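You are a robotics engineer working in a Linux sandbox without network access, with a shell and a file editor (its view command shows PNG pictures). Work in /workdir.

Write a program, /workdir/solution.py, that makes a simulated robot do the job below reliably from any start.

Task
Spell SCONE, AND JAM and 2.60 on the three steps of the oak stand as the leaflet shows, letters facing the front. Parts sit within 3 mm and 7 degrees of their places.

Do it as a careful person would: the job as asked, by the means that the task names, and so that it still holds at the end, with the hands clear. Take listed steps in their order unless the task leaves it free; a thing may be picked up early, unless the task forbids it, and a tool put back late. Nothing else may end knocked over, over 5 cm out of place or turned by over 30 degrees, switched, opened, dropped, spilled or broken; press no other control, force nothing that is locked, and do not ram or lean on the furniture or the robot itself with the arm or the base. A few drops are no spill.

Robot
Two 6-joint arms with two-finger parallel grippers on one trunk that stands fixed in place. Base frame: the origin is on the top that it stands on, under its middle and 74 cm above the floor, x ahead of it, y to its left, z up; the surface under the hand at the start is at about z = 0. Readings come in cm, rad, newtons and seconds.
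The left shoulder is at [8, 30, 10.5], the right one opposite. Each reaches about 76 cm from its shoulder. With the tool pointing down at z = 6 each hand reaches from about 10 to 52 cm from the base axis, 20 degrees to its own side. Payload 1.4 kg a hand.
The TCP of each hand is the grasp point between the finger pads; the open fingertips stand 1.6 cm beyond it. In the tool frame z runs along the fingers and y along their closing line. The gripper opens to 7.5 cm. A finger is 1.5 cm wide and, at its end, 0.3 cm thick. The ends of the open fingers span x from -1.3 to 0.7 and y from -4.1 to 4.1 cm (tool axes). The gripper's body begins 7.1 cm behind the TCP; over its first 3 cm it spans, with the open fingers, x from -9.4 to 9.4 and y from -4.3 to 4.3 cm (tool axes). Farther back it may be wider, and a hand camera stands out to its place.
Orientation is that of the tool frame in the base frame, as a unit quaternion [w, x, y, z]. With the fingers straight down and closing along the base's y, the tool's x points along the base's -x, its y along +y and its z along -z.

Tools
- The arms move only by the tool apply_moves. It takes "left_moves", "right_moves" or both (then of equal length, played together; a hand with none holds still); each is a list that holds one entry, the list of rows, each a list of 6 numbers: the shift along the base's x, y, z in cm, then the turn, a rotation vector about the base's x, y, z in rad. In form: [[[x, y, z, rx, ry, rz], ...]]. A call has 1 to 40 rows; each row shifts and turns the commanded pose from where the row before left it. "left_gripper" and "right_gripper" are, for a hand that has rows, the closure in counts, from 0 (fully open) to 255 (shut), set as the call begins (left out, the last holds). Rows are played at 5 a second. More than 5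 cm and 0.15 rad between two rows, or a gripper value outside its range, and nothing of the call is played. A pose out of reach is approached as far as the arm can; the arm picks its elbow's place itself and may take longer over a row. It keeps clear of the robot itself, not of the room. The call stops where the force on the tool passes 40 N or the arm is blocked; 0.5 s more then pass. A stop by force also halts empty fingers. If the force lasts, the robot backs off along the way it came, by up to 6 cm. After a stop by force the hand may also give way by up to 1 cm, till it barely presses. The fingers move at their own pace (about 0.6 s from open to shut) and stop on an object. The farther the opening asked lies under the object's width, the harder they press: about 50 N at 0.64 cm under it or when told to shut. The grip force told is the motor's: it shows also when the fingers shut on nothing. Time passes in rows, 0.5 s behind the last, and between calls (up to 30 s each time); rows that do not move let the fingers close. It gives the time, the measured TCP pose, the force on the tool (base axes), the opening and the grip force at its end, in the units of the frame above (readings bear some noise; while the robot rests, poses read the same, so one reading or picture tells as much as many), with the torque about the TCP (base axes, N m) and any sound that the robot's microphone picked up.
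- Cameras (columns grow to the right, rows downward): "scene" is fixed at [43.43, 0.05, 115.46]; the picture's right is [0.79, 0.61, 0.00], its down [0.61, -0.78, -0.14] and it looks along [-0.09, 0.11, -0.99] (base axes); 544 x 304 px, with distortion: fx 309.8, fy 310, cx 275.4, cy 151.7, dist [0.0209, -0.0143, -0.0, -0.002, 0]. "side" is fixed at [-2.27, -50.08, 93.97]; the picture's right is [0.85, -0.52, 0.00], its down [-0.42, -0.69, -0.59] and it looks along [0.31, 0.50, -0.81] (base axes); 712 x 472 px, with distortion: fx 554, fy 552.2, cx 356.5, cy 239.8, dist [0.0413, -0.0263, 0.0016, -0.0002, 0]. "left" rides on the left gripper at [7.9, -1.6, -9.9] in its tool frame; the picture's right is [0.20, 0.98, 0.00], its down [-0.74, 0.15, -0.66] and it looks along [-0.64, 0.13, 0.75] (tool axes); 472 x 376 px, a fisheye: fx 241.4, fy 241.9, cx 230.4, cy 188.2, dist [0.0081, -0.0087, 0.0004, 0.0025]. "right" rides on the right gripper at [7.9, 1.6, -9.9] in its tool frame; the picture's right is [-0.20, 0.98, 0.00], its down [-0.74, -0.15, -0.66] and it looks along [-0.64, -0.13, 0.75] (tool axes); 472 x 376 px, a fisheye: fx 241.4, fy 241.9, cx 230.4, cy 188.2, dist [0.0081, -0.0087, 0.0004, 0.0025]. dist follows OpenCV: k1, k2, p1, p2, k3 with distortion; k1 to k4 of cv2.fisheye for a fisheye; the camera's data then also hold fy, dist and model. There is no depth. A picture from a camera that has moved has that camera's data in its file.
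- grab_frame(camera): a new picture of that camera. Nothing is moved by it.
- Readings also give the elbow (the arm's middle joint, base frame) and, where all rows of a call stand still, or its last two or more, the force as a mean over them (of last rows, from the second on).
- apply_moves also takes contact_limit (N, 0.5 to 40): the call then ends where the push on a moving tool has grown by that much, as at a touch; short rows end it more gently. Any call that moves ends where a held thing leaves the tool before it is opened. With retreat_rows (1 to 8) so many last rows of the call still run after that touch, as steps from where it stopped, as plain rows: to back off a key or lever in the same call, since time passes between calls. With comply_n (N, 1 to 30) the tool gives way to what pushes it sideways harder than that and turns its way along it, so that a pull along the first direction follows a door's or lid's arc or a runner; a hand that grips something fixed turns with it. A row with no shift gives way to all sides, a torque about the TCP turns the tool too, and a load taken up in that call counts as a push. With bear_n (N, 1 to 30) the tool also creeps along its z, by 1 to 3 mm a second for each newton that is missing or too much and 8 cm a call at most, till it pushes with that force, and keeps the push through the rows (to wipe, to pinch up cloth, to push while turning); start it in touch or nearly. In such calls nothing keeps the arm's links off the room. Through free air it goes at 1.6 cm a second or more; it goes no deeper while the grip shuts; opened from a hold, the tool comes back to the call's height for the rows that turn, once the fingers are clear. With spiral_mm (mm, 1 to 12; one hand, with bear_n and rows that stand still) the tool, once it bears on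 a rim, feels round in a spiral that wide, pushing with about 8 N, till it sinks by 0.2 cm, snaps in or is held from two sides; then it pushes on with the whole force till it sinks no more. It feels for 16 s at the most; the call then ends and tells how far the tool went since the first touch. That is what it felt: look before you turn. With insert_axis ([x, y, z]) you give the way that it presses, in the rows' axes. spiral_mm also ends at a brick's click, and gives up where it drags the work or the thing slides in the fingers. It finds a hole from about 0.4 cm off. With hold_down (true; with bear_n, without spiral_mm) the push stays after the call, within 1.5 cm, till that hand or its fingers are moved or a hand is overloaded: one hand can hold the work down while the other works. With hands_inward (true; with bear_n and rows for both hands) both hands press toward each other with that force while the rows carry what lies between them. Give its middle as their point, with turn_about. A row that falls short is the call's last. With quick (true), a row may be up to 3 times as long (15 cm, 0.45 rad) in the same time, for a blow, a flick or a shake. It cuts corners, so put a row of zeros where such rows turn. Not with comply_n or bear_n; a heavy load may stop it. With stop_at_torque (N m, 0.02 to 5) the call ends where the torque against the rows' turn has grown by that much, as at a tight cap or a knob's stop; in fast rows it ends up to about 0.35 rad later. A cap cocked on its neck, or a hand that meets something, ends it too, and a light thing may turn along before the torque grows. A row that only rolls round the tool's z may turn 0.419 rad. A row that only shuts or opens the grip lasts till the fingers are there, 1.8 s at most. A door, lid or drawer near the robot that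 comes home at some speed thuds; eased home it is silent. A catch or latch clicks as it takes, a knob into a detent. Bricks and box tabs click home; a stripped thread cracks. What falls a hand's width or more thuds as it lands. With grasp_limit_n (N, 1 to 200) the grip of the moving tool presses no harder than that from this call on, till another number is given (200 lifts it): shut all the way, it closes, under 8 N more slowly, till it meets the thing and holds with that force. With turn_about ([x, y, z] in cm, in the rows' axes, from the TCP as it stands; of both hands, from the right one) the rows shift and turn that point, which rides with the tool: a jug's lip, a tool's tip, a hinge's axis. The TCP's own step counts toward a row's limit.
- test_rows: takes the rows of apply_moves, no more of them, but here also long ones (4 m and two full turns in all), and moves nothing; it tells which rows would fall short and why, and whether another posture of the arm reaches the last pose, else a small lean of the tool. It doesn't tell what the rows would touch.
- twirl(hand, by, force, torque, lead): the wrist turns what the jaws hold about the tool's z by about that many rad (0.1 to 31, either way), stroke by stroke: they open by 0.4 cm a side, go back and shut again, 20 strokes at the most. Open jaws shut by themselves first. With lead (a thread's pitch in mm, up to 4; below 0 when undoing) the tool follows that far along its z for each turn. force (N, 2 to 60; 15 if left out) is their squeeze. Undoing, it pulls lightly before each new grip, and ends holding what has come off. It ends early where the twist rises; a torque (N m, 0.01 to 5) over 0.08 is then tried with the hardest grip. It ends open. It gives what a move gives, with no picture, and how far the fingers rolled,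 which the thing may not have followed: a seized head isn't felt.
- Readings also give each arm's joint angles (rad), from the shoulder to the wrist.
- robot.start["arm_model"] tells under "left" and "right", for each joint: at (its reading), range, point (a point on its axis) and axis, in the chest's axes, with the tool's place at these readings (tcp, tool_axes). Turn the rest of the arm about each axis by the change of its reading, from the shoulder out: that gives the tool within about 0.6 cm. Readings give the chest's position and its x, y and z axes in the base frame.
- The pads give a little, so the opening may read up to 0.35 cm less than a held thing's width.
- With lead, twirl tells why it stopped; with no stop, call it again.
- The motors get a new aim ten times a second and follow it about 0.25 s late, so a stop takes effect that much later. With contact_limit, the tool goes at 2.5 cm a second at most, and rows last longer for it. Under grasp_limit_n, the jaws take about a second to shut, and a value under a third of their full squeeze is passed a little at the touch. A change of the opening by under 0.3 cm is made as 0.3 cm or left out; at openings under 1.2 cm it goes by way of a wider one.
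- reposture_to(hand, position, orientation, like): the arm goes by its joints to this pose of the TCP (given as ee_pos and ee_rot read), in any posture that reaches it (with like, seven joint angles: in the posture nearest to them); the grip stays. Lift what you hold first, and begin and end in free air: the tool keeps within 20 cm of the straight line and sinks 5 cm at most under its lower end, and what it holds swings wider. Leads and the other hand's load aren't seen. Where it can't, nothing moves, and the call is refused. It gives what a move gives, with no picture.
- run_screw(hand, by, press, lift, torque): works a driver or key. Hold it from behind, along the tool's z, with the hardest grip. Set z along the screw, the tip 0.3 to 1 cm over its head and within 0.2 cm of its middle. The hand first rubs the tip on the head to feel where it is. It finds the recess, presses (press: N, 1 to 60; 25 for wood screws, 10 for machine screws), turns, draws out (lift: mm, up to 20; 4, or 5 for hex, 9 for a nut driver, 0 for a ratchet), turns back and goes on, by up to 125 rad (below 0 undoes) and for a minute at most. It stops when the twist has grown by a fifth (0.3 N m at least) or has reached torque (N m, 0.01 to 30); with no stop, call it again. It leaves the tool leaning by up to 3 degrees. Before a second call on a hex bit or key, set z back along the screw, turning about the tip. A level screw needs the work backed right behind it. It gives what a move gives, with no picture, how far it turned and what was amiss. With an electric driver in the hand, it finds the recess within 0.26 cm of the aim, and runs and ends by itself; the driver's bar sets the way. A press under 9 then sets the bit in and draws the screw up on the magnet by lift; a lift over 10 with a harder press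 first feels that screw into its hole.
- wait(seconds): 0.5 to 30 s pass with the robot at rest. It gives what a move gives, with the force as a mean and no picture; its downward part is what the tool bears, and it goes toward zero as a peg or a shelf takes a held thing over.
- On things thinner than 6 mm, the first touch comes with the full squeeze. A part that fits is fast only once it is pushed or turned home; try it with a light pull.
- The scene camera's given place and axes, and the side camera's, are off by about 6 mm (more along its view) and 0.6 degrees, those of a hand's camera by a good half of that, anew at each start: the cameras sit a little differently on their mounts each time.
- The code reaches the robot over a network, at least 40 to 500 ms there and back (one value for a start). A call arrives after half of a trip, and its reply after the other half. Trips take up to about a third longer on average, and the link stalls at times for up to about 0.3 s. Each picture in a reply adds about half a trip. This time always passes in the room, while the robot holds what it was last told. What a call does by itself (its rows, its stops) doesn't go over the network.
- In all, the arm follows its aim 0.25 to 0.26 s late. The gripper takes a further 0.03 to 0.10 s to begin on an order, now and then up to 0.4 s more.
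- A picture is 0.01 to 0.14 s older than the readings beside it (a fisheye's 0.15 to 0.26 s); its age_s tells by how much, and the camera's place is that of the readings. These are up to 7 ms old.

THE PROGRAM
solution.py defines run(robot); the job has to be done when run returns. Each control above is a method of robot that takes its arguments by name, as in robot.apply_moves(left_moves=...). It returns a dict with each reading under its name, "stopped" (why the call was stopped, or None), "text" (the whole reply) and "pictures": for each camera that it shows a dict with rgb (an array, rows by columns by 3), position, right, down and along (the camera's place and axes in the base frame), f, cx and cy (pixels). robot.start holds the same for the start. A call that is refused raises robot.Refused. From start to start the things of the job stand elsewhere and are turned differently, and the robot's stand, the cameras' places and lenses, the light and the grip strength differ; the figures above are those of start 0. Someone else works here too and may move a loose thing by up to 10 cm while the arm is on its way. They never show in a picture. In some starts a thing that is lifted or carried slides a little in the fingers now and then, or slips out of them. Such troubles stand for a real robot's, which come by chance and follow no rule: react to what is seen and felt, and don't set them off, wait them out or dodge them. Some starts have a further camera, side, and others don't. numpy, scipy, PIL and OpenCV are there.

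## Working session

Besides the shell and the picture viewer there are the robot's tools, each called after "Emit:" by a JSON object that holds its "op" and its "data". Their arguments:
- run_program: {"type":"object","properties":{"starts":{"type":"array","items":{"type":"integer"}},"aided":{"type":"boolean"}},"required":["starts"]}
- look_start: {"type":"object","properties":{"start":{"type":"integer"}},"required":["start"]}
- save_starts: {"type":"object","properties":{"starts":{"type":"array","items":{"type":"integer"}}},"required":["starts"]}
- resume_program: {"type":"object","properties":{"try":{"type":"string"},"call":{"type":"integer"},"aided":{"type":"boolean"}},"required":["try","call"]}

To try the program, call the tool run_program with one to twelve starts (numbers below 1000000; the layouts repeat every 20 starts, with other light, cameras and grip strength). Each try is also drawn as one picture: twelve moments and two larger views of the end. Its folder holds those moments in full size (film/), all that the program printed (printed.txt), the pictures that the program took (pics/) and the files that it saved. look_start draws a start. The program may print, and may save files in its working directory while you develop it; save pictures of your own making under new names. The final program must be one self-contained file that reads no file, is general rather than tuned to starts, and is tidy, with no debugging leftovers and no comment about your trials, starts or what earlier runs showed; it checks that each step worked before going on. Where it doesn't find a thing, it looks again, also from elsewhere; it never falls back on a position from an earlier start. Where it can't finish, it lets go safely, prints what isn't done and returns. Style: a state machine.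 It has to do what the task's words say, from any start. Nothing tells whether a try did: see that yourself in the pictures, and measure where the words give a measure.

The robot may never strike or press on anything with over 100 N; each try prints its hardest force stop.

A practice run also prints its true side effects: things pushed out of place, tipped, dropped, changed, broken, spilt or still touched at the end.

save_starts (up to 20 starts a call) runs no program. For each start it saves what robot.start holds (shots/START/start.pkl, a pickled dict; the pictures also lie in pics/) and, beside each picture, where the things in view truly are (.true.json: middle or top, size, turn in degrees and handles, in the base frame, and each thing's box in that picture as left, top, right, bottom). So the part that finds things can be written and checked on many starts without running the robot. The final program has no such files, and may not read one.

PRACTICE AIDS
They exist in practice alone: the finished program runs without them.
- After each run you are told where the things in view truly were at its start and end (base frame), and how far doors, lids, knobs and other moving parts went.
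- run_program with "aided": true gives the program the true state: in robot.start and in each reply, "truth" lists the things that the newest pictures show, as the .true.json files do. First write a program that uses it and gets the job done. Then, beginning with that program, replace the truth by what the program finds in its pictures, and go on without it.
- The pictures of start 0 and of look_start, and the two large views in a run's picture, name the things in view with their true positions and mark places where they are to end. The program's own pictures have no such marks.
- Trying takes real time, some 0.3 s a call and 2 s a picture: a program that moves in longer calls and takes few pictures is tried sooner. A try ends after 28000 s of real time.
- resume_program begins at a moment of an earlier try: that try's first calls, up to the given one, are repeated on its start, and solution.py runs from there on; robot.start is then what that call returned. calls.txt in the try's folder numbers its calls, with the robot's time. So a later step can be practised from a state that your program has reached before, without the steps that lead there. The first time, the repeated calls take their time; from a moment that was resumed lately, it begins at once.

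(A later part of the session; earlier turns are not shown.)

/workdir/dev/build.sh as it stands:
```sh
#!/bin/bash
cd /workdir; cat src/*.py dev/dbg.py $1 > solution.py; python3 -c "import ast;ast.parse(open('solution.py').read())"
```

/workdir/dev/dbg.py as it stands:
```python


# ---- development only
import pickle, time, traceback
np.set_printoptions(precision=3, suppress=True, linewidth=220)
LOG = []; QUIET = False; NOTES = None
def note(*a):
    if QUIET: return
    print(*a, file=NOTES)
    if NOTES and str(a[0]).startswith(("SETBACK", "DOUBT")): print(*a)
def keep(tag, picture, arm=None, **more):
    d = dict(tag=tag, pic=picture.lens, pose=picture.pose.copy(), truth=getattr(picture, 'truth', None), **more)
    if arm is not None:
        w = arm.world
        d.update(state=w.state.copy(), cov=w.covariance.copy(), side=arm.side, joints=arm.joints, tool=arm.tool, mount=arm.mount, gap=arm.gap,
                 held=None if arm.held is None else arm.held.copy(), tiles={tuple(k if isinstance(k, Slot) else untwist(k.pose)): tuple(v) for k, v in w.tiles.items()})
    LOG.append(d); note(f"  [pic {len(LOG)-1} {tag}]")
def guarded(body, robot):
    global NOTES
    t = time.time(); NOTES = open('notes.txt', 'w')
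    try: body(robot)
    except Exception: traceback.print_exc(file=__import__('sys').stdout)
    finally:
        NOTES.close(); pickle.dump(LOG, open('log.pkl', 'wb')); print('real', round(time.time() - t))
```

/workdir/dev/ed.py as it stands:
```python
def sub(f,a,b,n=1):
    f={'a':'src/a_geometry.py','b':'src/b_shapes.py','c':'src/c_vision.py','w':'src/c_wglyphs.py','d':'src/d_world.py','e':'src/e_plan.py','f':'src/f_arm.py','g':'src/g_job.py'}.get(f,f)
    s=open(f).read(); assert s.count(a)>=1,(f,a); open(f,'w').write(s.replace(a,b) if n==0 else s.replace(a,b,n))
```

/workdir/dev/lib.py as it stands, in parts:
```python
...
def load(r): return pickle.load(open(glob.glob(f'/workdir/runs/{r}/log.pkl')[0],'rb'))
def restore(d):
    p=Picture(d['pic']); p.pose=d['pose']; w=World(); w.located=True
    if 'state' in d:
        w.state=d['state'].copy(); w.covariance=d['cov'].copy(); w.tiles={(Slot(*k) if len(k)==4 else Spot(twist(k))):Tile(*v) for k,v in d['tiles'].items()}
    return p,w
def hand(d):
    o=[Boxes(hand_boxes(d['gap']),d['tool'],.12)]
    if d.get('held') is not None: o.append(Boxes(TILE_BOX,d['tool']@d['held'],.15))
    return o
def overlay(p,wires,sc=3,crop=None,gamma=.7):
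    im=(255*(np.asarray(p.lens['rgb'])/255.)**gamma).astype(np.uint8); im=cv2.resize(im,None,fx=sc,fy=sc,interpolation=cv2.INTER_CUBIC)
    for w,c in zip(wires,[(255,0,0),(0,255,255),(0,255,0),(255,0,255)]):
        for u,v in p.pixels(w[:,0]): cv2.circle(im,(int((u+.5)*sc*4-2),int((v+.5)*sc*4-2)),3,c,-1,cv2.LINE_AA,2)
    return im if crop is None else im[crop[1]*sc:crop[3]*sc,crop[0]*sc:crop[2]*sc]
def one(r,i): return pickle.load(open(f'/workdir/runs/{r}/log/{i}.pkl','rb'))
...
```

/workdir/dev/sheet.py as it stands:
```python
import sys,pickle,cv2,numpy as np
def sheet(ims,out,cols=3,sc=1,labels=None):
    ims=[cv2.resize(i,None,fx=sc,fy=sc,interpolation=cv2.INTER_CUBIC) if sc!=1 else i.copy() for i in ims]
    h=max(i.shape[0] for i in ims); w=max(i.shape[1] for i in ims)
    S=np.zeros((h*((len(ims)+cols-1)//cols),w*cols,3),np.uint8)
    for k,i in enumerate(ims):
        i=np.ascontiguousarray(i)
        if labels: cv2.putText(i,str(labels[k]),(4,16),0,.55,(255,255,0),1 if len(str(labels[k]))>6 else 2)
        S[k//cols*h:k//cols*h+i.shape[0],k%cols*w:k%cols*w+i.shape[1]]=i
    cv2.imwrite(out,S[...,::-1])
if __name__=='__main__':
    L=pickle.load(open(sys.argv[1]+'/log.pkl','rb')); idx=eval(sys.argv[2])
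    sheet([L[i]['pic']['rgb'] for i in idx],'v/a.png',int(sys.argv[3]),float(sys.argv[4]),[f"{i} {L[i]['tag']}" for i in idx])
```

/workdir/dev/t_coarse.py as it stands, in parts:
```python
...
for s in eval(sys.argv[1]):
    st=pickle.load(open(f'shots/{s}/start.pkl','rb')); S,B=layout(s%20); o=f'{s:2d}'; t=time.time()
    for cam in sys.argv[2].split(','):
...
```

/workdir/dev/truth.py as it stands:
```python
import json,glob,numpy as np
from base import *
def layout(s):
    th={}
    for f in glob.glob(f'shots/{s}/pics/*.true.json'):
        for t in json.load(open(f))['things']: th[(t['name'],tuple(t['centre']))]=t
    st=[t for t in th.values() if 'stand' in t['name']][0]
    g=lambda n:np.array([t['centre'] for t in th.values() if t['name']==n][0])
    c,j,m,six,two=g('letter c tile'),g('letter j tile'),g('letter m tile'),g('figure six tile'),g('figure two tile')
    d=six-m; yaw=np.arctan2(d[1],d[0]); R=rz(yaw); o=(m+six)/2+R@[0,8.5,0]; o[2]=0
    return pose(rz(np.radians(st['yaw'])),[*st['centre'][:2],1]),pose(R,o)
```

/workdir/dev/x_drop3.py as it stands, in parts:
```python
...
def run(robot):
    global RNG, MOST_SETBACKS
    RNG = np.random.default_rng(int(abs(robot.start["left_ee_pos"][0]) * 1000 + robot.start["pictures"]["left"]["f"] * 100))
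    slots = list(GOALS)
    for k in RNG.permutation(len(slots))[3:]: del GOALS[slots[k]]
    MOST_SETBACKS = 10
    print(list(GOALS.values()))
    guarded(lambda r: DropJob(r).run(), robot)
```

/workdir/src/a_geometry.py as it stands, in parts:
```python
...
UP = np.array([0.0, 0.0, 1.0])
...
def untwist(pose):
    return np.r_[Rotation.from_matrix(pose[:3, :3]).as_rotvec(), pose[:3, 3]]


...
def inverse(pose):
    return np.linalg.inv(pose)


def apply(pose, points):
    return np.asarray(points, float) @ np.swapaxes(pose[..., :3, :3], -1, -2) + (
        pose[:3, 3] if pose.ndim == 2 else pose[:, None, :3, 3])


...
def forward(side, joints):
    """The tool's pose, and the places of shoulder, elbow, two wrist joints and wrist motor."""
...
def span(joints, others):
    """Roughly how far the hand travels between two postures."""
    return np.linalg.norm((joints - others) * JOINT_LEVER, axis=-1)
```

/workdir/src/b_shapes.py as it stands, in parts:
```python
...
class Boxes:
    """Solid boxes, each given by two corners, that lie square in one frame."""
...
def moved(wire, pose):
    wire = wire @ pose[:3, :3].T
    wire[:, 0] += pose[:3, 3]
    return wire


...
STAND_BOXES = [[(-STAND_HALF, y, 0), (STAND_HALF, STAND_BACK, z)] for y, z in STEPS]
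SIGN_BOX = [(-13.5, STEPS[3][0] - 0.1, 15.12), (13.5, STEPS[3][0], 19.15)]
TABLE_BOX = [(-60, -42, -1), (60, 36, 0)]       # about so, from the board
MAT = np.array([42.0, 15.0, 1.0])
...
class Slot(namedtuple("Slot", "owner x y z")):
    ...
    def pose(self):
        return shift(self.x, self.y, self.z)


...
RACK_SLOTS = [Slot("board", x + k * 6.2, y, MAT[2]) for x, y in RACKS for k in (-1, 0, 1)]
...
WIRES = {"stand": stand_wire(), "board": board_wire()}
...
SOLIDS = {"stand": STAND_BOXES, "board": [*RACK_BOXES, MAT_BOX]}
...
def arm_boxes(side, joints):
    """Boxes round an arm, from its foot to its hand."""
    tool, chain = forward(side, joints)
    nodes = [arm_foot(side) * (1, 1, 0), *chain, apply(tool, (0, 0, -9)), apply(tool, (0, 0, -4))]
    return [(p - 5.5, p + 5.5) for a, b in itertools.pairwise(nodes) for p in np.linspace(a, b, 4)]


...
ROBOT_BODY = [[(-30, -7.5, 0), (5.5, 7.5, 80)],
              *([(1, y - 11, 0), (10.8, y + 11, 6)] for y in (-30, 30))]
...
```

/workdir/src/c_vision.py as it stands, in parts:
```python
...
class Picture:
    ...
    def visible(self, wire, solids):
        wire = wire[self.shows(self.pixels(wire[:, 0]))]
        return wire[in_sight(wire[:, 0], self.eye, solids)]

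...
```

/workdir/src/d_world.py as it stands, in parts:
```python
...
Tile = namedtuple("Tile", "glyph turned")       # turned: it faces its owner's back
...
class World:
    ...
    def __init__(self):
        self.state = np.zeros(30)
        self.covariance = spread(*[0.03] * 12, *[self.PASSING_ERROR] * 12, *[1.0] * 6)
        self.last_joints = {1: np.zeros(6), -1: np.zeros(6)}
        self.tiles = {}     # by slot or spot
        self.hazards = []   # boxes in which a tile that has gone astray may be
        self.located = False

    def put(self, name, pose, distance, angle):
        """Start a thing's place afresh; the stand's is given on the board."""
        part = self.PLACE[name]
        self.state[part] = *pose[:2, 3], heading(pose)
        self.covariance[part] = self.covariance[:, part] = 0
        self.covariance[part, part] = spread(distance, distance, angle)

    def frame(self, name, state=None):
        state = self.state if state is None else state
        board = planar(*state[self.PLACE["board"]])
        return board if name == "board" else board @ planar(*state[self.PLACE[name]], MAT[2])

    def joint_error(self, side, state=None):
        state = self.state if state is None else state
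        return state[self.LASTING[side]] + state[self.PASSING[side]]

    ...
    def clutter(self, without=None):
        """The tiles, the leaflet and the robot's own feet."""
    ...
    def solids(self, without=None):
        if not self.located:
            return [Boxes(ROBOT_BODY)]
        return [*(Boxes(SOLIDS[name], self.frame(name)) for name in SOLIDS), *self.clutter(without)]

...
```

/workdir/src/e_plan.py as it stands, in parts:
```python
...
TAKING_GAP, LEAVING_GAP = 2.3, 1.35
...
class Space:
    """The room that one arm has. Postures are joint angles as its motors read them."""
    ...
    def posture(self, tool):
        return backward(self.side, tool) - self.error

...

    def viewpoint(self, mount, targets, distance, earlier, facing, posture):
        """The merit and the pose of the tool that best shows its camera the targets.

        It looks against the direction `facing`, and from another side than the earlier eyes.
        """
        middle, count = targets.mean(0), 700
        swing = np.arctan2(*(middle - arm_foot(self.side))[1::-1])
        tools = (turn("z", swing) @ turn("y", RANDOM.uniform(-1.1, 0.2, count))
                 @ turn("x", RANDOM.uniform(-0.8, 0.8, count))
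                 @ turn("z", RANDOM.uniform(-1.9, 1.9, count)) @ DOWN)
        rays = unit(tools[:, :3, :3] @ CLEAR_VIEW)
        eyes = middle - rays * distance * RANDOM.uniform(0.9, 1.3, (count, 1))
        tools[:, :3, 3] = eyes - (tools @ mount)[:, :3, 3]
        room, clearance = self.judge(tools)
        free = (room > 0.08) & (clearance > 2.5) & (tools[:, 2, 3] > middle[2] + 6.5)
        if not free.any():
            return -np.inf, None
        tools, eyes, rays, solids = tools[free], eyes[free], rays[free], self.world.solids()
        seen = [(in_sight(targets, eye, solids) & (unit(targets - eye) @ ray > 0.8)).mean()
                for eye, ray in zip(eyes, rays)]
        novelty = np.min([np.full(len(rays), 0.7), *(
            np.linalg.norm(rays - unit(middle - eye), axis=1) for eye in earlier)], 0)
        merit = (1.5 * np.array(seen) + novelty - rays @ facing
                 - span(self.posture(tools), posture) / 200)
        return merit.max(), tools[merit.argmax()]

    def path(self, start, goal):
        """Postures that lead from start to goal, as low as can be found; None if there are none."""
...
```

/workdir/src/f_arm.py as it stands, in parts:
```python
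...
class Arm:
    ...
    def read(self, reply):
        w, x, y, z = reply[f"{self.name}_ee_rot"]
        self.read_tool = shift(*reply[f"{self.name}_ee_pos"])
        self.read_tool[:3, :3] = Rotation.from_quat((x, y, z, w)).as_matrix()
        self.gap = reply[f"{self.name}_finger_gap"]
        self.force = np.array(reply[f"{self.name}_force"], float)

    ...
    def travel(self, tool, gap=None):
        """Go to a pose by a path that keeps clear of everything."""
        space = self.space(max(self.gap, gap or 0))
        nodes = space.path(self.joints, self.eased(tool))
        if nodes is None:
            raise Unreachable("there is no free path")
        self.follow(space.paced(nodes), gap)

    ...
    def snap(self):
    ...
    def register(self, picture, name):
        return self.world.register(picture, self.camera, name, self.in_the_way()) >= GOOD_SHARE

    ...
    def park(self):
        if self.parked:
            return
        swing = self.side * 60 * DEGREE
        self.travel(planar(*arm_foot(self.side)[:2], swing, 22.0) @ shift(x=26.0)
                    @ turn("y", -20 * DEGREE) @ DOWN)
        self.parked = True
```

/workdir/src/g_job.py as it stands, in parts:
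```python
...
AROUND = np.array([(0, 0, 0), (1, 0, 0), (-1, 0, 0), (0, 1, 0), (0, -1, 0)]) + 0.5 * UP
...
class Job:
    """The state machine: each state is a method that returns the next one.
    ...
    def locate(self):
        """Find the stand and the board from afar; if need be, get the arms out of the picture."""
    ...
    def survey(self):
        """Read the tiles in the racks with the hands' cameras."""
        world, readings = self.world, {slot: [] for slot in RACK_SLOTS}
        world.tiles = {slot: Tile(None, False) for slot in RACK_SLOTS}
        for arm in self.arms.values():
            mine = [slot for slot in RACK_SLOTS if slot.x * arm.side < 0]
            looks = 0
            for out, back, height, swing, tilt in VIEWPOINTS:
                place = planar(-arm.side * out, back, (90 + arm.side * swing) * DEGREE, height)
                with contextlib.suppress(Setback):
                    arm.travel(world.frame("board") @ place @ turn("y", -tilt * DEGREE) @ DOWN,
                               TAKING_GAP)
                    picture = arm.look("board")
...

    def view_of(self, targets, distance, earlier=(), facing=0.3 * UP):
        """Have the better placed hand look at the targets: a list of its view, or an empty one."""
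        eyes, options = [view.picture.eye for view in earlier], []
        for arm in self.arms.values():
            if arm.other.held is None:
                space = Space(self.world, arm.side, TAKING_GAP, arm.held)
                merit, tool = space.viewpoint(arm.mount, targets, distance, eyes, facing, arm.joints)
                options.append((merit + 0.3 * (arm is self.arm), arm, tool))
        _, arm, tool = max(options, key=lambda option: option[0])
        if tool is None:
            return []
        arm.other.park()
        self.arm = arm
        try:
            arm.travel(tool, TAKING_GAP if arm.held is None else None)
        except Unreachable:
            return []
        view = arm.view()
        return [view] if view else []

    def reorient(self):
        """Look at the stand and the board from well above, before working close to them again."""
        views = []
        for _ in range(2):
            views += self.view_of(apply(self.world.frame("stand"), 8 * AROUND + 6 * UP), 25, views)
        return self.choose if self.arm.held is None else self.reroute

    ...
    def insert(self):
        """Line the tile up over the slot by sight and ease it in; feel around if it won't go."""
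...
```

View /workdir/v/a.png

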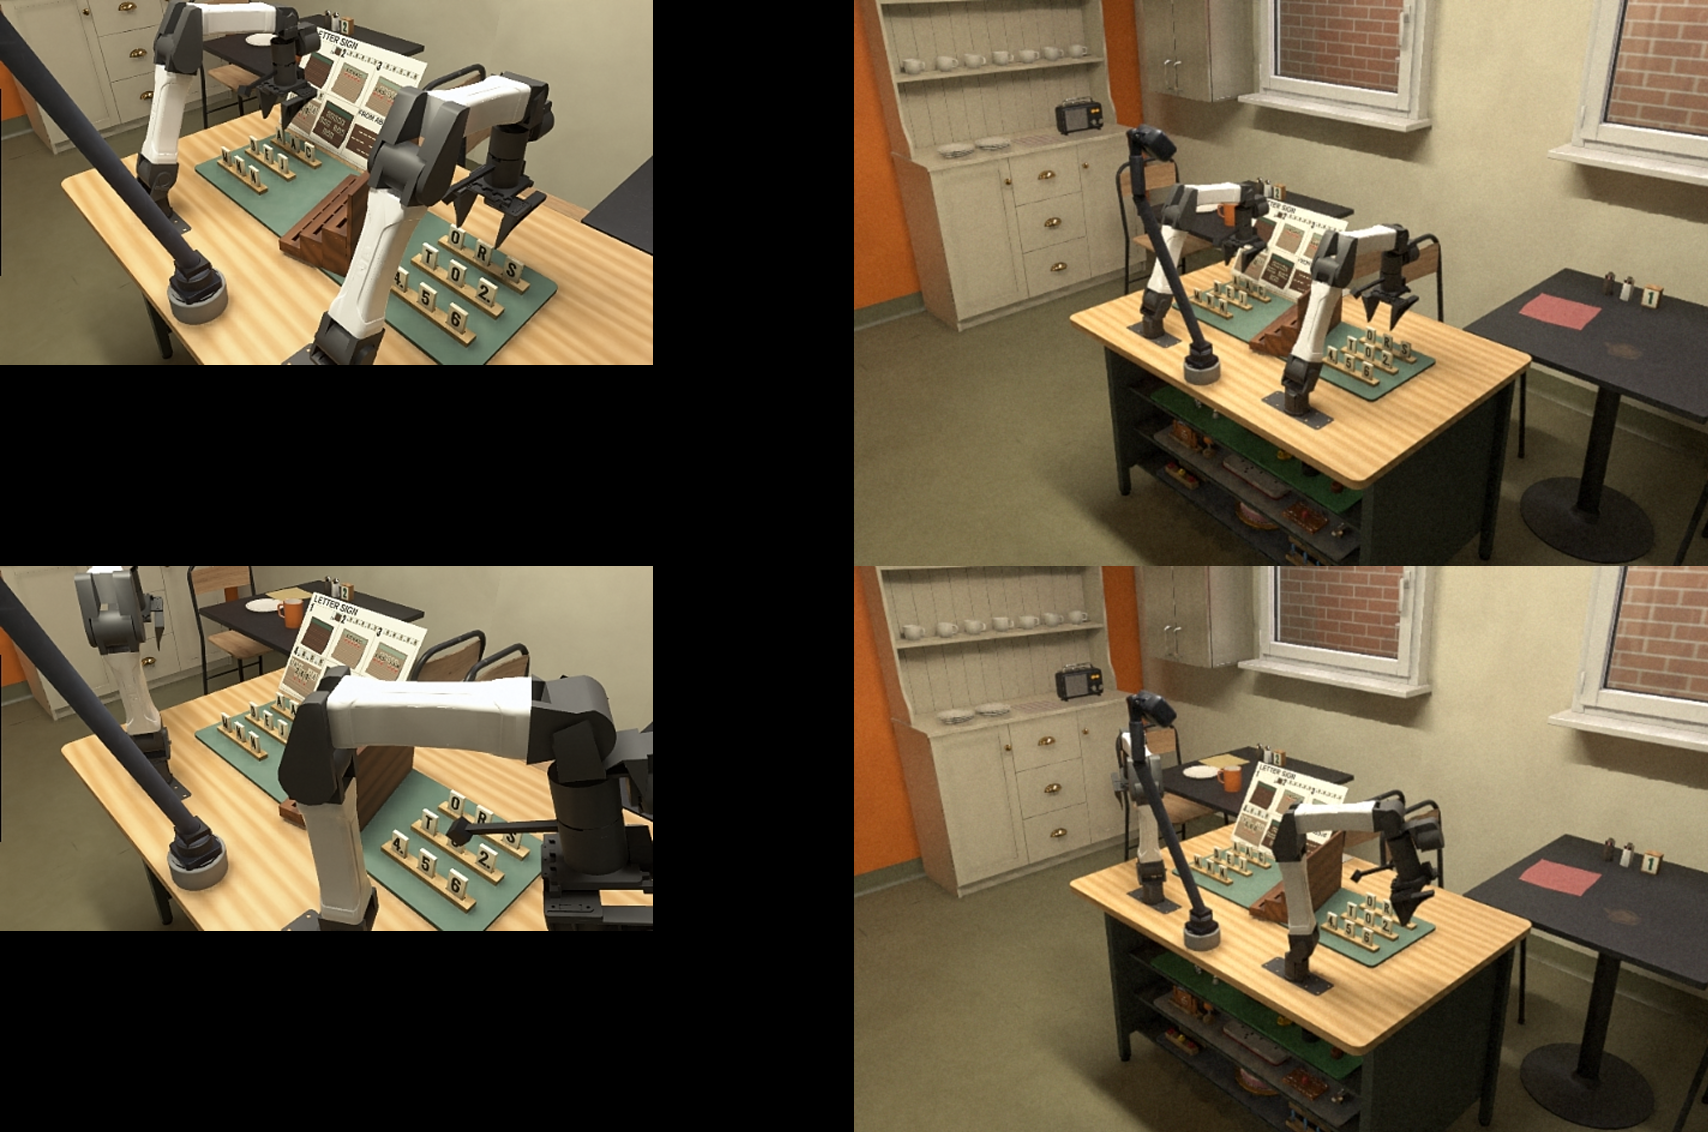

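```bash
cd /workdir; python3 - <<'EOF'
import pickle,glob,numpy as np
np.set_printoptions(precision=0,suppress=True)
o=[]
for s in sorted(int(p.split('/')[1]) for p in glob.glob('shots/*')):
    st=pickle.load(open(f'shots/{s}/start.pkl','rb')); p=st['pictures']['scene']
    o.append(f"{s}:{np.array(p['position']).round().astype(int).tolist()} f{p['f']:.0f} {p['rgb'].shape[1]}{'' if 'side' in st['pictures'] else ' NOSIDE'}".replace(', ',','))
print(' | '.join(o))
EOF
```

```text
0:[43,0,115] f310 544 | 1:[-6,8,110] f406 544 | 2:[28,-6,117] f297 544 | 3:[23,-29,147] f406 544 | 4:[35,58,140] f406 544 | 5:[1,5,111] f406 544 | 6:[-4,7,114] f406 544 | 7:[23,-47,142] f403 544 | 8:[39,4,117] f308 544 | 9:[-6,3,116] f406 544 | 10:[1,-2,115] f406 544 | 11:[36,-18,112] f307 544 | 12:[-39,91,96] f406 544 | 13:[36,9,118] f320 544 | 14:[2,8,114] f406 544 | 15:[33,18,116] f253 544 | 16:[5,-11,112] f406 544 | 17:[45,8,116] f287 544 | 18:[22,-43,144] f396 544 | 19:[6,7,114] f406 544 | 20:[35,-7,116] f284 544 | 21:[4,-9,113] f406 544 | 22:[4,-13,112] f406 544 | 23:[8,-46,141] f406 544 | 24:[4,-8,112] f398 544 | 25:[-56,147,160] f406 544 | 26:[35,1,119] f248 544 | 27:[-8,0,63] f240 544 | 28:[35,1,118] f267 544 | 29:[-1,4,117] f406 544 | 30:[6,2,117] f406 544 | 31:[35,-9,114] f276 544 | 32:[-52,86,88] f406 544 | 33:[0,8,114] f406 544 | 34:[37,-6,116] f264 544 | 35:[31,-22,151] f348 544 | 36:[43,-17,112] f311 544 | 37:[6,-36,146] f406 544 | 38:[37,-5,117] f295 544 | 39:[-1,9,112] f406 544 | 40:[44,4,115] f369 544 | 41:[-3,5,111] f406 544 | 42:[-1,-8,112] f406 544 | 43:[27,-27,147] f406 544 | 44:[-2,-6,110] f406 544 | 45:[16,-40,143] f406 544 | 46:[-43,-76,156] f406 544 | 47:[-8,1,63] f245 544 | 48:[35,1,118] f256 544 | 49:[35,-3,118] f282 544 | 50:[2,17,116] f406 544 | 51:[26,-7,115] f273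 544 | 52:[41,0,118] f334 544 | 53:[29,-10,118] f274 544 | 54:[9,-44,142] f406 544 | 55:[29,16,116] f288 544 | 56:[31,-15,114] f286 544 | 57:[24,-35,111] f346 544 | 58:[21,9,117] f398 544 | 59:[-4,4,111] f406 544 | 60:[-8,0,63] f240 544 | 61:[36,-10,116] f276 544 | 62:[2,-9,113] f406 544 | 63:[39,10,112] f406 544 | 64:[36,57,141] f406 544 | 65:[-2,5,110] f406 544 | 66:[38,-5,118] f267 544 | 67:[129,-48,87] f406 544 | 68:[5,-3,115] f406 544 | 69:[-1,-7,115] f387 544 | 70:[0,25,115] f406 544 | 71:[30,-13,114] f286 544 | 72:[31,-8,118] f267 544 | 73:[12,-8,117] f400 544 | 74:[-2,-2,112] f406 544 | 75:[31,-33,149] f392 544 | 76:[31,-11,115] f273 544 | 77:[10,-36,147] f406 544 | 78:[19,-45,143] f394 544 | 107:[-24,-62,67] f406 544
```

```bash
cd /workdir; cat > /tmp/e3.py <<'EOF'
import sys,re; sys.path.insert(0,'dev')
from ed import sub
G='src/g_job.py'
s=open(G).read(); i=s.index('    def view_of('); j=s.index('    def reorient')
s=s[:i]+'''    def aim_at(self, targets, distance, eyes, facing=0.3 * UP):
        """Turn the better placed hand's camera on the targets; tell whether that could be done."""
        options = []
        for arm in self.arms.values():
            if arm.other.held is None:
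                space = Space(self.world, arm.side, TAKING_GAP, arm.held)
                merit, tool = space.viewpoint(arm, targets, distance, eyes, facing)
                options.append((merit + 0.3 * (arm is self.arm), arm, tool))
        _, arm, tool = max(options, key=lambda option: option[0])
        if tool is not None:
            arm.other.park()
            self.arm = arm
            with contextlib.suppress(Unreachable):
                arm.travel(tool, TAKING_GAP if arm.held is None else None)
                return True
        return False

    def view_of(self, targets, distance, earlier=(), facing=0.3 * UP):
        """A list of one view of the targets from another side than before, or an empty one."""
        eyes = [view.picture.eye for view in earlier]
        view = self.aim_at(targets, distance, eyes, facing) and self.arm.view()
        return [view] if view else []

'''+s[j:]
open(G,'w').write(s)
sub('e','def viewpoint(self, mount, targets, distance, earlier, facing, posture):','def viewpoint(self, arm, targets, distance, earlier, facing):')
sub('e','(tools @ mount)','(tools @ arm.mount)'); sub('e','span(self.posture(tools), posture)','span(self.posture(tools), arm.joints)')
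sub('d','''        self.last_joints = {1''','''        self.state[self.PLACE["board"]] = 36, 0, -np.pi / 2     # straight ahead, until it is found
        self.last_joints = {1''')
sub('d','        self.located = False\n','        self.found = set()\n')
sub('d','''        if not self.located:
            return [Boxes(ROBOT_BODY)]
        return [*(Boxes(SOLIDS[name], self.frame(name)) for name in SOLIDS), *self.clutter(without)]''',
'''        furniture = [Boxes(SOLIDS[name], self.frame(name)) for name in SOLIDS if name in self.found]
        return furniture + self.clutter(without)''')
sub('d','''        part = self.PLACE[name]
''','''        part = self.PLACE[name]
        self.found.add(name)
''')
sub('d','''        self.tiles = {}     # by slot or spot
''','''        self.tiles = {slot: Tile(None, False) for slot in RACK_SLOTS}   # by slot or spot
''')
sub('g','''        world.tiles = {slot: Tile(None, False) for slot in RACK_SLOTS}
''','')
sub('dev/lib.py','w.located=True','w.found={"board","stand"}')
sub('b','''TABLE_BOX =''','''STAND_ROOM = [(-19.5, -21, 0), (19.5, 21, 21)]  # where on the board the stand may be
TABLE_BOX =''')
EOF
python3 /tmp/e3.py; cat > dev/x_over.py <<'EOF'


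def run(robot):
    def body(robot):
        job = Job(robot); world = job.world; found = []
        arms = Boxes(arm_boxes(1, job.arms[1].joints) + arm_boxes(-1, job.arms[-1].joints))
        for camera in ("scene", "side"):
            picture = Picture(robot.start["pictures"][camera]); found.append(locate(picture, "board"))
        board, share = max(found, key=lambda f: f[1]); world.put("board", board, 1.2, 0.012)
        world.hazards = [Boxes(STAND_ROOM, world.frame("board"))]; eyes = []
        for k in range(4):
            if job.aim_at(apply(world.frame("board"), 12 * AROUND), 33, eyes):
                p = job.arm.snap(); eyes.append(p.eye); keep("over", p, job.arm, other=job.arm.other.joints)
        print(np.round(eyes).tolist())
    guarded(body, robot)
EOF
dev/build.sh dev/x_over.py
```

```text
(no output)
```

Emit:
{"op": "run_program", "data": {"starts": [107,64,68,66,63,60]}}

```text
start 107: the program ran to its end; ended at 30 s after 9 calls; force stops 0; side effects: none; picture: runs/019_start107/film.png
truly, at the start (base frame, cm): oak letter stand middle [34.9, -2.8, 10.8], turned -164.0 degrees; letter a tile middle [45.0, 35.2, 3.8], turned -90.0 degrees; letter a tile middle [45.0, 29.0, 3.8], turned -90.0 degrees; letter c tile middle [45.0, 22.8, 3.8], turned -90.0 degrees; letter d tile middle [36.5, 35.2, 3.8], turned -90.0 degrees; letter e tile middle [36.5, 29.0, 3.8], turned -90.0 degrees; letter j tile middle [36.5, 22.8, 3.8], turned -90.0 degrees; letter m tile middle [28.0, 35.2, 3.8], turned -90.0 degrees; letter n tile middle [28.0, 29.0, 3.8], turned -90.0 degrees; letter n tile middle [28.0, 22.8, 3.8], turned -90.0 degrees; letter o tile middle [45.0, -22.8, 3.8], turned -90.0 degrees; letter s tile middle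 [45.0, -35.2, 3.8], turned -90.0 degrees; figure nought tile middle [36.5, -29.0, 3.8], turned -90.0 degrees; figure two tile middle [36.5, -35.2, 3.8], turned -90.0 degrees; figure six tile middle [28.0, -35.2, 3.8], turned -90.0 degrees; letter r tile middle [45.0, -29.0, 3.8], turned -90.0 degrees
truly, at the end (base frame, cm): oak letter stand middle [34.9, -2.8, 10.8], turned -164.0 degrees; letter a tile middle [45.0, 35.2, 3.8], turned -90.0 degrees; letter a tile middle [45.0, 29.0, 3.8], turned -90.0 degrees; letter c tile middle [45.0, 22.8, 3.8], turned -90.0 degrees; letter d tile middle [36.5, 35.2, 3.8], turned -90.0 degrees; letter e tile middle [36.5, 29.0, 3.8], turned -90.0 degrees; letter j tile middle [36.5, 22.8, 3.8], turned -90.0 degrees; letter m tile middle [28.0, 35.2, 3.8], turned -90.0 degrees; letter n tile middle [28.0, 29.0, 3.8], turned -90.0 degrees; letter n tile middle [28.0, 22.8, 3.8], turned -90.0 degrees; letter o tile middle [45.0, -22.8, 3.8], turned -90.0 degrees; letter s tile middle [45.0, -35.2, 3.8], turned -90.0 degrees; figure nought tile middle [36.5, -29.0, 3.8], turned -90.0 degrees; figure two tile middle [36.5, -35.2, 3.8], turned -90.0 degrees; figure six tile middle [28.0, -35.2, 3.8], turned -90.0 degrees; letter tile board middle [36.5, 0.0, 1.1], turned -90.0 degrees
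[[35.0, 23.0, 33.0], [19.0, 5.0, 37.0], [13.0, 22.0, 30.0], [30.0, 36.0, 14.0]]
real 36

start 64: the program ran to its end; ended at 28 s after 9 calls; force stops 0; side effects: none; picture: runs/019_start64/film.png
truly, at the start (base frame, cm): oak letter stand middle [33.2, 4.9, 10.8], turned -91.0 degrees; letter a tile middle [45.0, 39.8, 3.8], turned -91.0 degrees; letter a tile middle [44.9, 33.6, 3.8], turned -91.0 degrees; letter c tile middle [44.7, 27.4, 3.8], turned -91.0 degrees; letter d tile middle [36.5, 40.0, 3.8], turned -91.0 degrees; letter e tile middle [36.4, 33.8, 3.8], turned -91.0 degrees; letter j tile middle [36.2, 27.6, 3.8], turned -91.0 degrees; letter m tile middle [28.0, 40.2, 3.8], turned -91.0 degrees; letter n tile middle [27.9, 34.0, 3.8], turned -91.0 degrees; letter n tile middle [27.7, 27.8, 3.8], turned -91.0 degrees; letter o tile middle [43.6, -18.2, 3.8], turned -91.0 degrees; letter s tile middle [43.3, -30.6, 3.8], turned -91.0 degrees; figure nought tile middle [34.9, -24.2, 3.8], turned -91.0 degrees; figure two tile middle [34.8, -30.4, 3.8], turned -91.0 degrees; figure six tile middle [26.3, -30.2, 3.8], turned -91.0 degrees; letter r tile middle [43.4, -24.4, 3.8], turned -91.0 degrees
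truly, at the end (base frame, cm): oak letter stand middle [33.2, 4.9, 10.8], turned -91.0 degrees; letter a tile middle [45.0, 39.8, 3.8], turned -91.0 degrees; letter a tile middle [44.9, 33.6, 3.8], turned -91.0 degrees; letter c tile middle [44.7, 27.4, 3.8], turned -91.0 degrees; letter d tile middle [36.5, 40.0, 3.8], turned -91.0 degrees; letter e tile middle [36.4, 33.8, 3.8], turned -91.0 degrees; letter j tile middle [36.2, 27.6, 3.8], turned -91.0 degrees; letter m tile middle [28.0, 40.2, 3.8], turned -91.0 degrees; letter n tile middle [27.9, 34.0, 3.8], turned -91.0 degrees; letter n tile middle [27.7, 27.8, 3.8], turned -91.0 degrees; letter o tile middle [43.6, -18.2, 3.8], turned -91.0 degrees; letter s tile middle [43.3, -30.6, 3.8], turned -91.0 degrees; figure nought tile middle [34.9, -24.2, 3.8], turned -91.0 degrees; figure two tile middle [34.8, -30.4, 3.8], turned -91.0 degrees; figure six tile middle [26.3, -30.2, 3.8], turned -91.0 degrees; letter tile board middle [35.7, 4.8, 1.1], turned -91.0 degrees
[[33.0, 28.0, 33.0], [18.0, 7.0, 38.0], [11.0, 24.0, 30.0], [13.0, 14.0, 36.0]]
real 32

start 68: the program ran to its end; ended at 26 s after 9 calls; force stops 0; side effects: none; picture: runs/019_start68/film.png
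truly, at the start (base frame, cm): oak letter stand middle [38.2, 3.3, 10.8], turned 100.0 degrees; letter a tile middle [45.0, 35.2, 3.8], turned -90.0 degrees; letter a tile middle [45.0, 29.0, 3.8], turned -90.0 degrees; letter c tile middle [45.0, 22.8, 3.8], turned -90.0 degrees; letter d tile middle [36.5, 35.2, 3.8], turned -90.0 degrees; letter e tile middle [36.5, 29.0, 3.8], turned -90.0 degrees; letter j tile middle [36.5, 22.8, 3.8], turned -90.0 degrees; letter m tile middle [28.0, 35.2, 3.8], turned -90.0 degrees; letter n tile middle [28.0, 29.0, 3.8], turned -90.0 degrees; letter n tile middle [28.0, 22.8, 3.8], turned -90.0 degrees; letter o tile middle [45.0, -22.8, 3.8], turned -90.0 degrees; letter s tile middle [45.0, -35.2, 3.8], turned -90.0 degrees; figure nought tile middle [36.5, -29.0, 3.8], turned -90.0 degrees; figure two tile middle [36.5, -35.2, 3.8], turned -90.0 degrees; figure six tile middle [28.0, -35.2, 3.8], turned -90.0 degrees; letter r tile middle [45.0, -29.0, 3.8], turned -90.0 degrees
truly, at the end (base frame, cm): oak letter stand middle [38.2, 3.3, 10.8], turned 100.0 degrees; letter a tile middle [45.0, 35.2, 3.8], turned -90.0 degrees; letter a tile middle [45.0, 29.0, 3.8], turned -90.0 degrees; letter c tile middle [45.0, 22.8, 3.8], turned -90.0 degrees; letter d tile middle [36.5, 35.2, 3.8], turned -90.0 degrees; letter e tile middle [36.5, 29.0, 3.8], turned -90.0 degrees; letter j tile middle [36.5, 22.8, 3.8], turned -90.0 degrees; letter m tile middle [28.0, 35.2, 3.8], turned -90.0 degrees; letter n tile middle [28.0, 29.0, 3.8], turned -90.0 degrees; letter n tile middle [28.0, 22.8, 3.8], turned -90.0 degrees; letter o tile middle [45.0, -22.8, 3.8], turned -90.0 degrees; letter s tile middle [45.0, -35.2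, 3.8], turned -90.0 degrees; figure nought tile middle [36.5, -29.0, 3.8], turned -90.0 degrees; figure two tile middle [36.5, -35.2, 3.8], turned -90.0 degrees; figure six tile middle [28.0, -35.2, 3.8], turned -90.0 degrees; letter tile board middle [36.5, 0.0, 1.1], turned -90.0 degrees
[[35.0, 24.0, 33.0], [19.0, 5.0, 38.0], [13.0, 22.0, 30.0], [20.0, 16.0, 37.0]]
real 33

start 66: the program ran to its end; ended at 26 s after 9 calls; force stops 0; side effects: none; picture: runs/019_start66/film.png
truly, at the start (base frame, cm): oak letter stand middle [34.0, -2.0, 10.8], turned -54.0 degrees; letter a tile middle [45.0, 35.2, 3.8], turned -90.0 degrees; letter a tile middle [45.0, 29.0, 3.8], turned -90.0 degrees; letter c tile middle [45.0, 22.8, 3.8], turned -90.0 degrees; letter d tile middle [36.5, 35.2, 3.8], turned -90.0 degrees; letter e tile middle [36.5, 29.0, 3.8], turned -90.0 degrees; letter j tile middle [36.5, 22.8, 3.8], turned -90.0 degrees; letter m tile middle [28.0, 35.2, 3.8], turned -90.0 degrees; letter n tile middle [28.0, 29.0, 3.8], turned -90.0 degrees; letter n tile middle [28.0, 22.8, 3.8], turned -90.0 degrees; letter o tile middle [45.0, -22.8, 3.8], turned -90.0 degrees; letter s tile middle [45.0, -35.2, 3.8], turned -90.0 degrees; figure nought tile middle [36.5, -29.0, 3.8], turned -90.0 degrees; figure two tile middle [36.5, -35.2, 3.8], turned -90.0 degrees; figure six tile middle [28.0, -35.2, 3.8], turned -90.0 degrees; letter r tile middle [45.0, -29.0, 3.8], turned -90.0 degrees
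truly, at the end (base frame, cm): oak letter stand middle [34.0, -2.0, 10.8], turned -54.0 degrees; letter a tile middle [45.0, 35.2, 3.8], turned -90.0 degrees; letter a tile middle [45.0, 29.0, 3.8], turned -90.0 degrees; letter c tile middle [45.0, 22.8, 3.8], turned -90.0 degrees; letter d tile middle [36.5, 35.2, 3.8], turned -90.0 degrees; letter e tile middle [36.5, 29.0, 3.8], turned -90.0 degrees; letter j tile middle [36.5, 22.8, 3.8], turned -90.0 degrees; letter m tile middle [28.0, 35.2, 3.8], turned -90.0 degrees; letter n tile middle [28.0, 29.0, 3.8], turned -90.0 degrees; letter n tile middle [28.0, 22.8, 3.8], turned -90.0 degrees; letter o tile middle [45.0, -22.8, 3.8], turned -90.0 degrees; letter s tile middle [45.0, -35.2, 3.8], turned -90.0 degrees; figure nought tile middle [36.5, -29.0, 3.8], turned -90.0 degrees; figure two tile middle [36.5, -35.2, 3.8], turned -90.0 degrees; figure six tile middle [28.0, -35.2, 3.8], turned -90.0 degrees; letter tile board middle [36.5, 0.0, 1.1], turned -90.0 degrees
[[36.0, 24.0, 33.0], [20.0, 5.0, 37.0], [14.0, 21.0, 30.0], [21.0, 15.0, 37.0]]
real 32

start 63: the program ran to its end; ended at 32 s after 9 calls; force stops 0; side effects: none; picture: runs/019_start63/film.png
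truly, at the start (base frame, cm): oak letter stand middle [30.4, -1.6, 10.8], turned -20.0 degrees; letter a tile middle [40.0, 30.2, 3.8], turned -90.0 degrees; letter a tile middle [40.0, 24.0, 3.8], turned -90.0 degrees; letter c tile middle [40.0, 17.8, 3.8], turned -90.0 degrees; letter d tile middle [31.5, 30.2, 3.8], turned -90.0 degrees; letter e tile middle [31.5, 24.0, 3.8], turned -90.0 degrees; letter j tile middle [31.5, 17.8, 3.8], turned -90.0 degrees; letter m tile middle [23.0, 30.2, 3.8], turned -90.0 degrees; letter n tile middle [23.0, 24.0, 3.8], turned -90.0 degrees; letter n tile middle [23.0, 17.8, 3.8], turned -90.0 degrees; letter o tile middle [40.0, -27.8, 3.8], turned -90.0 degrees; letter s tile middle [40.0, -40.2, 3.8], turned -90.0 degrees; figure nought tile middle [31.5, -34.0, 3.8], turned -90.0 degrees; figure two tile middle [31.5, -40.2, 3.8], turned -90.0 degrees; figure six tile middle [23.0, -40.2, 3.8], turned -90.0 degrees; letter r tile middle [40.0, -34.0, 3.8], turned -90.0 degrees
truly, at the end (base frame, cm): oak letter stand middle [30.4, -1.6, 10.8], turned -20.0 degrees; letter a tile middle [40.0, 30.2, 3.8], turned -90.0 degrees; letter a tile middle [40.0, 24.0, 3.8], turned -90.0 degrees; letter c tile middle [40.0, 17.8, 3.8], turned -90.0 degrees; letter d tile middle [31.5, 30.2, 3.8], turned -90.0 degrees; letter e tile middle [31.5, 24.0, 3.8], turned -90.0 degrees; letter j tile middle [31.5, 17.8, 3.8], turned -90.0 degrees; letter m tile middle [23.0, 30.2, 3.8], turned -90.0 degrees; letter n tile middle [23.0, 24.0, 3.8], turned -90.0 degrees; letter n tile middle [23.0, 17.8, 3.8], turned -90.0 degrees; letter o tile middle [40.0, -27.8, 3.8], turned -90.0 degrees; letter s tile middle [40.0, -40.2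, 3.8], turned -90.0 degrees; figure nought tile middle [31.5, -34.0, 3.8], turned -90.0 degrees; figure two tile middle [31.5, -40.2, 3.8], turned -90.0 degrees; figure six tile middle [23.0, -40.2, 3.8], turned -90.0 degrees; figure five tile middle [23.0, -34.0, 3.8], turned -90.0 degrees
[[34.0, 18.0, 33.0], [10.0, 11.0, 31.0], [22.0, 2.0, 37.0], [29.0, 31.0, 13.0]]
real 35

start 60: the program ran to its end; ended at 30 s after 9 calls; force stops 0; side effects: none; picture: runs/019_start60/film.png
truly, at the start (base frame, cm): oak letter stand middle [34.6, -4.0, 10.8], turned -171.0 degrees; letter a tile middle [45.2, 36.1, 3.8], turned -90.0 degrees; letter a tile middle [45.2, 29.9, 3.8], turned -90.0 degrees; letter c tile middle [45.2, 23.7, 3.8], turned -90.0 degrees; letter d tile middle [36.7, 36.1, 3.8], turned -90.0 degrees; letter e tile middle [36.7, 29.9, 3.8], turned -90.0 degrees; letter j tile middle [36.7, 23.7, 3.8], turned -90.0 degrees; letter m tile middle [28.2, 36.1, 3.8], turned -90.0 degrees; letter n tile middle [28.2, 29.9, 3.8], turned -90.0 degrees; letter n tile middle [28.2, 23.7, 3.8], turned -90.0 degrees; letter o tile middle [45.1, -21.9, 3.8], turned -90.0 degrees; letter s tile middle [45.1, -34.3, 3.8], turned -90.0 degrees; figure nought tile middle [36.6, -28.1, 3.8], turned -90.0 degrees; figure two tile middle [36.6, -34.3, 3.8], turned -90.0 degrees; figure six tile middle [28.1, -34.3, 3.8], turned -90.0 degrees; letter r tile middle [45.1, -28.1, 3.8], turned -90.0 degrees
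truly, at the end (base frame, cm): oak letter stand middle [34.6, -4.0, 10.8], turned -171.0 degrees; letter a tile middle [45.2, 36.1, 3.8], turned -90.0 degrees; letter a tile middle [45.2, 29.9, 3.8], turned -90.0 degrees; letter c tile middle [45.2, 23.7, 3.8], turned -90.0 degrees; letter d tile middle [36.7, 36.1, 3.8], turned -90.0 degrees; letter e tile middle [36.7, 29.9, 3.8], turned -90.0 degrees; letter j tile middle [36.7, 23.7, 3.8], turned -90.0 degrees; letter m tile middle [28.2, 36.1, 3.8], turned -90.0 degrees; letter n tile middle [28.2, 29.9, 3.8], turned -90.0 degrees; letter n tile middle [28.2, 23.7, 3.8], turned -90.0 degrees; letter o tile middle [45.1, -21.9, 3.8], turned -90.0 degrees; letter s tile middle [45.1, -34.3, 3.8], turned -90.0 degrees; figure nought tile middle [36.6, -28.1, 3.8], turned -90.0 degrees; figure two tile middle [36.6, -34.3, 3.8], turned -90.0 degrees; figure six tile middle [28.1, -34.3, 3.8], turned -90.0 degrees; letter tile board middle [36.7, 0.9, 1.1], turned -90.0 degrees
[[34.0, 24.0, 33.0], [19.0, 5.0, 37.0], [12.0, 22.0, 30.0], [29.0, 37.0, 14.0]]
real 37
```

```bash
cd /workdir; export OMP_NUM_THREADS=1 OPENBLAS_NUM_THREADS=1; cat > dev/t_over.py <<'EOF'
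import sys; sys.path.insert(0,'dev')
from lib import *
from truth import layout
import lib; lib.QUIET=True
ims=[]
for s in eval(sys.argv[1]):
    S,B=layout(s%20); rel=inverse(B)@S
    for k,d in enumerate(load(f'019_start{s}')):
        p,w=restore(d); w.found={'board'}; t=time.time()
        cam=lambda st: forward(d['side'],d['joints']+w.joint_error(d['side'],st))[0]@d['mount']
        b0,bsh=locate(p,'board',hand(d)); eb=untwist(inverse(B)@b0)
        sh=w.register(p,cam,'board',hand(d)); d['tool']=p.pose@inverse(d['mount'])
        P,ssh=locate(p,'stand',hand(d)); e=untwist(inverse(rel)@inverse(w.frame('board'))@P)
        print(s,k,f'globalboard {np.hypot(*eb[3:5]):.1f} {np.degrees(eb[2]):.1f} {bsh:.2f} | reg {sh:.2f} | stand {np.hypot(*e[3:5]):.1f} {np.degrees(e[2]):.1f} {ssh:.2f} {time.time()-t:.0f}s',flush=True)
        ims.append(overlay(p,[p.visible(moved(WIRES['stand'],P),[Boxes(STAND_BOXES,P)])],1))
sheet(ims,sys.argv[2],4,.8)
EOF
(python3 dev/t_over.py "[107,64,68]" v/a.png > /tmp/r0.txt 2>&1 & python3 dev/t_over.py "[66,63,60]" v/b.png > /tmp/r1.txt 2>&1; wait); cat /tmp/r0.txt /tmp/r1.txt
```

```text
107 0 globalboard 28.5 29.6 0.19 | reg 0.32 | stand 1.0 -0.8 0.79 3s
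107 1 globalboard 2.0 -1.0 0.47 | reg 0.57 | stand 0.4 0.7 0.82 3s
107 2 globalboard 29.1 26.2 0.21 | reg 0.42 | stand 0.9 -0.7 0.77 3s
107 3 globalboard 26.6 30.1 0.20 | reg 0.16 | stand 2.0 2.4 0.23 3s
64 0 globalboard 9.8 2.3 0.34 | reg 0.44 | stand 0.1 -0.4 0.71 3s
64 1 globalboard 1.3 1.3 0.47 | reg 0.62 | stand 0.0 -0.3 0.81 3s
64 2 globalboard 3.0 2.9 0.43 | reg 0.36 | stand 0.8 1.5 0.83 3s
64 3 globalboard 1.3 1.3 0.48 | reg 0.53 | stand 1.3 -179.1 0.33 3s
68 0 globalboard 1.4 -2.0 0.45 | reg 0.52 | stand 0.2 0.2 0.73 3s
68 1 globalboard 1.1 -2.3 0.48 | reg 0.42 | stand 1.5 -1.8 0.57 3s
68 2 globalboard 1.9 -1.7 0.48 | reg 0.49 | stand 0.4 -0.3 0.59 3s
68 3 globalboard 0.8 -1.6 0.57 | reg 0.61 | stand 0.1 0.2 0.65 4s
66 0 globalboard 5.2 0.9 0.26 | reg 0.44 | stand 0.2 -0.1 0.56 3s
66 1 globalboard 2.6 2.7 0.39 | reg 0.34 | stand 3.5 2.4 0.32 4s
66 2 globalboard 3.1 4.2 0.29 | reg 0.40 | stand 2.8 -178.4 0.21 3s
66 3 globalboard 4.2 3.3 0.45 | reg 0.56 | stand 4.0 -0.9 0.50 3s
63 0 globalboard 0.9 0.9 0.60 | reg 0.68 | stand 26.5 106.6 0.13 3s
63 1 globalboard 14.3 -35.8 0.14 | reg 0.69 | stand 0.1 0.1 0.67 3s
63 2 globalboard 0.9 1.3 0.45 | reg 0.60 | stand 0.1 0.1 0.66 3s
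63 3 globalboard 2.7 -25.2 0.08 | reg 0.10 | stand 0.9 46.8 0.24 3s
60 0 globalboard 22.7 7.1 0.20 | reg 0.28 | stand 1.3 -1.2 0.79 3s
60 1 globalboard 5.0 -1.1 0.21 | reg 0.42 | stand 1.2 0.3 0.38 3s
60 2 globalboard 27.9 38.0 0.23 | reg 0.28 | stand 2.4 -0.6 0.61 3s
60 3 globalboard 24.9 9.5 0.15 | reg 0.18 | stand 6.5 106.4 0.28 3s
```

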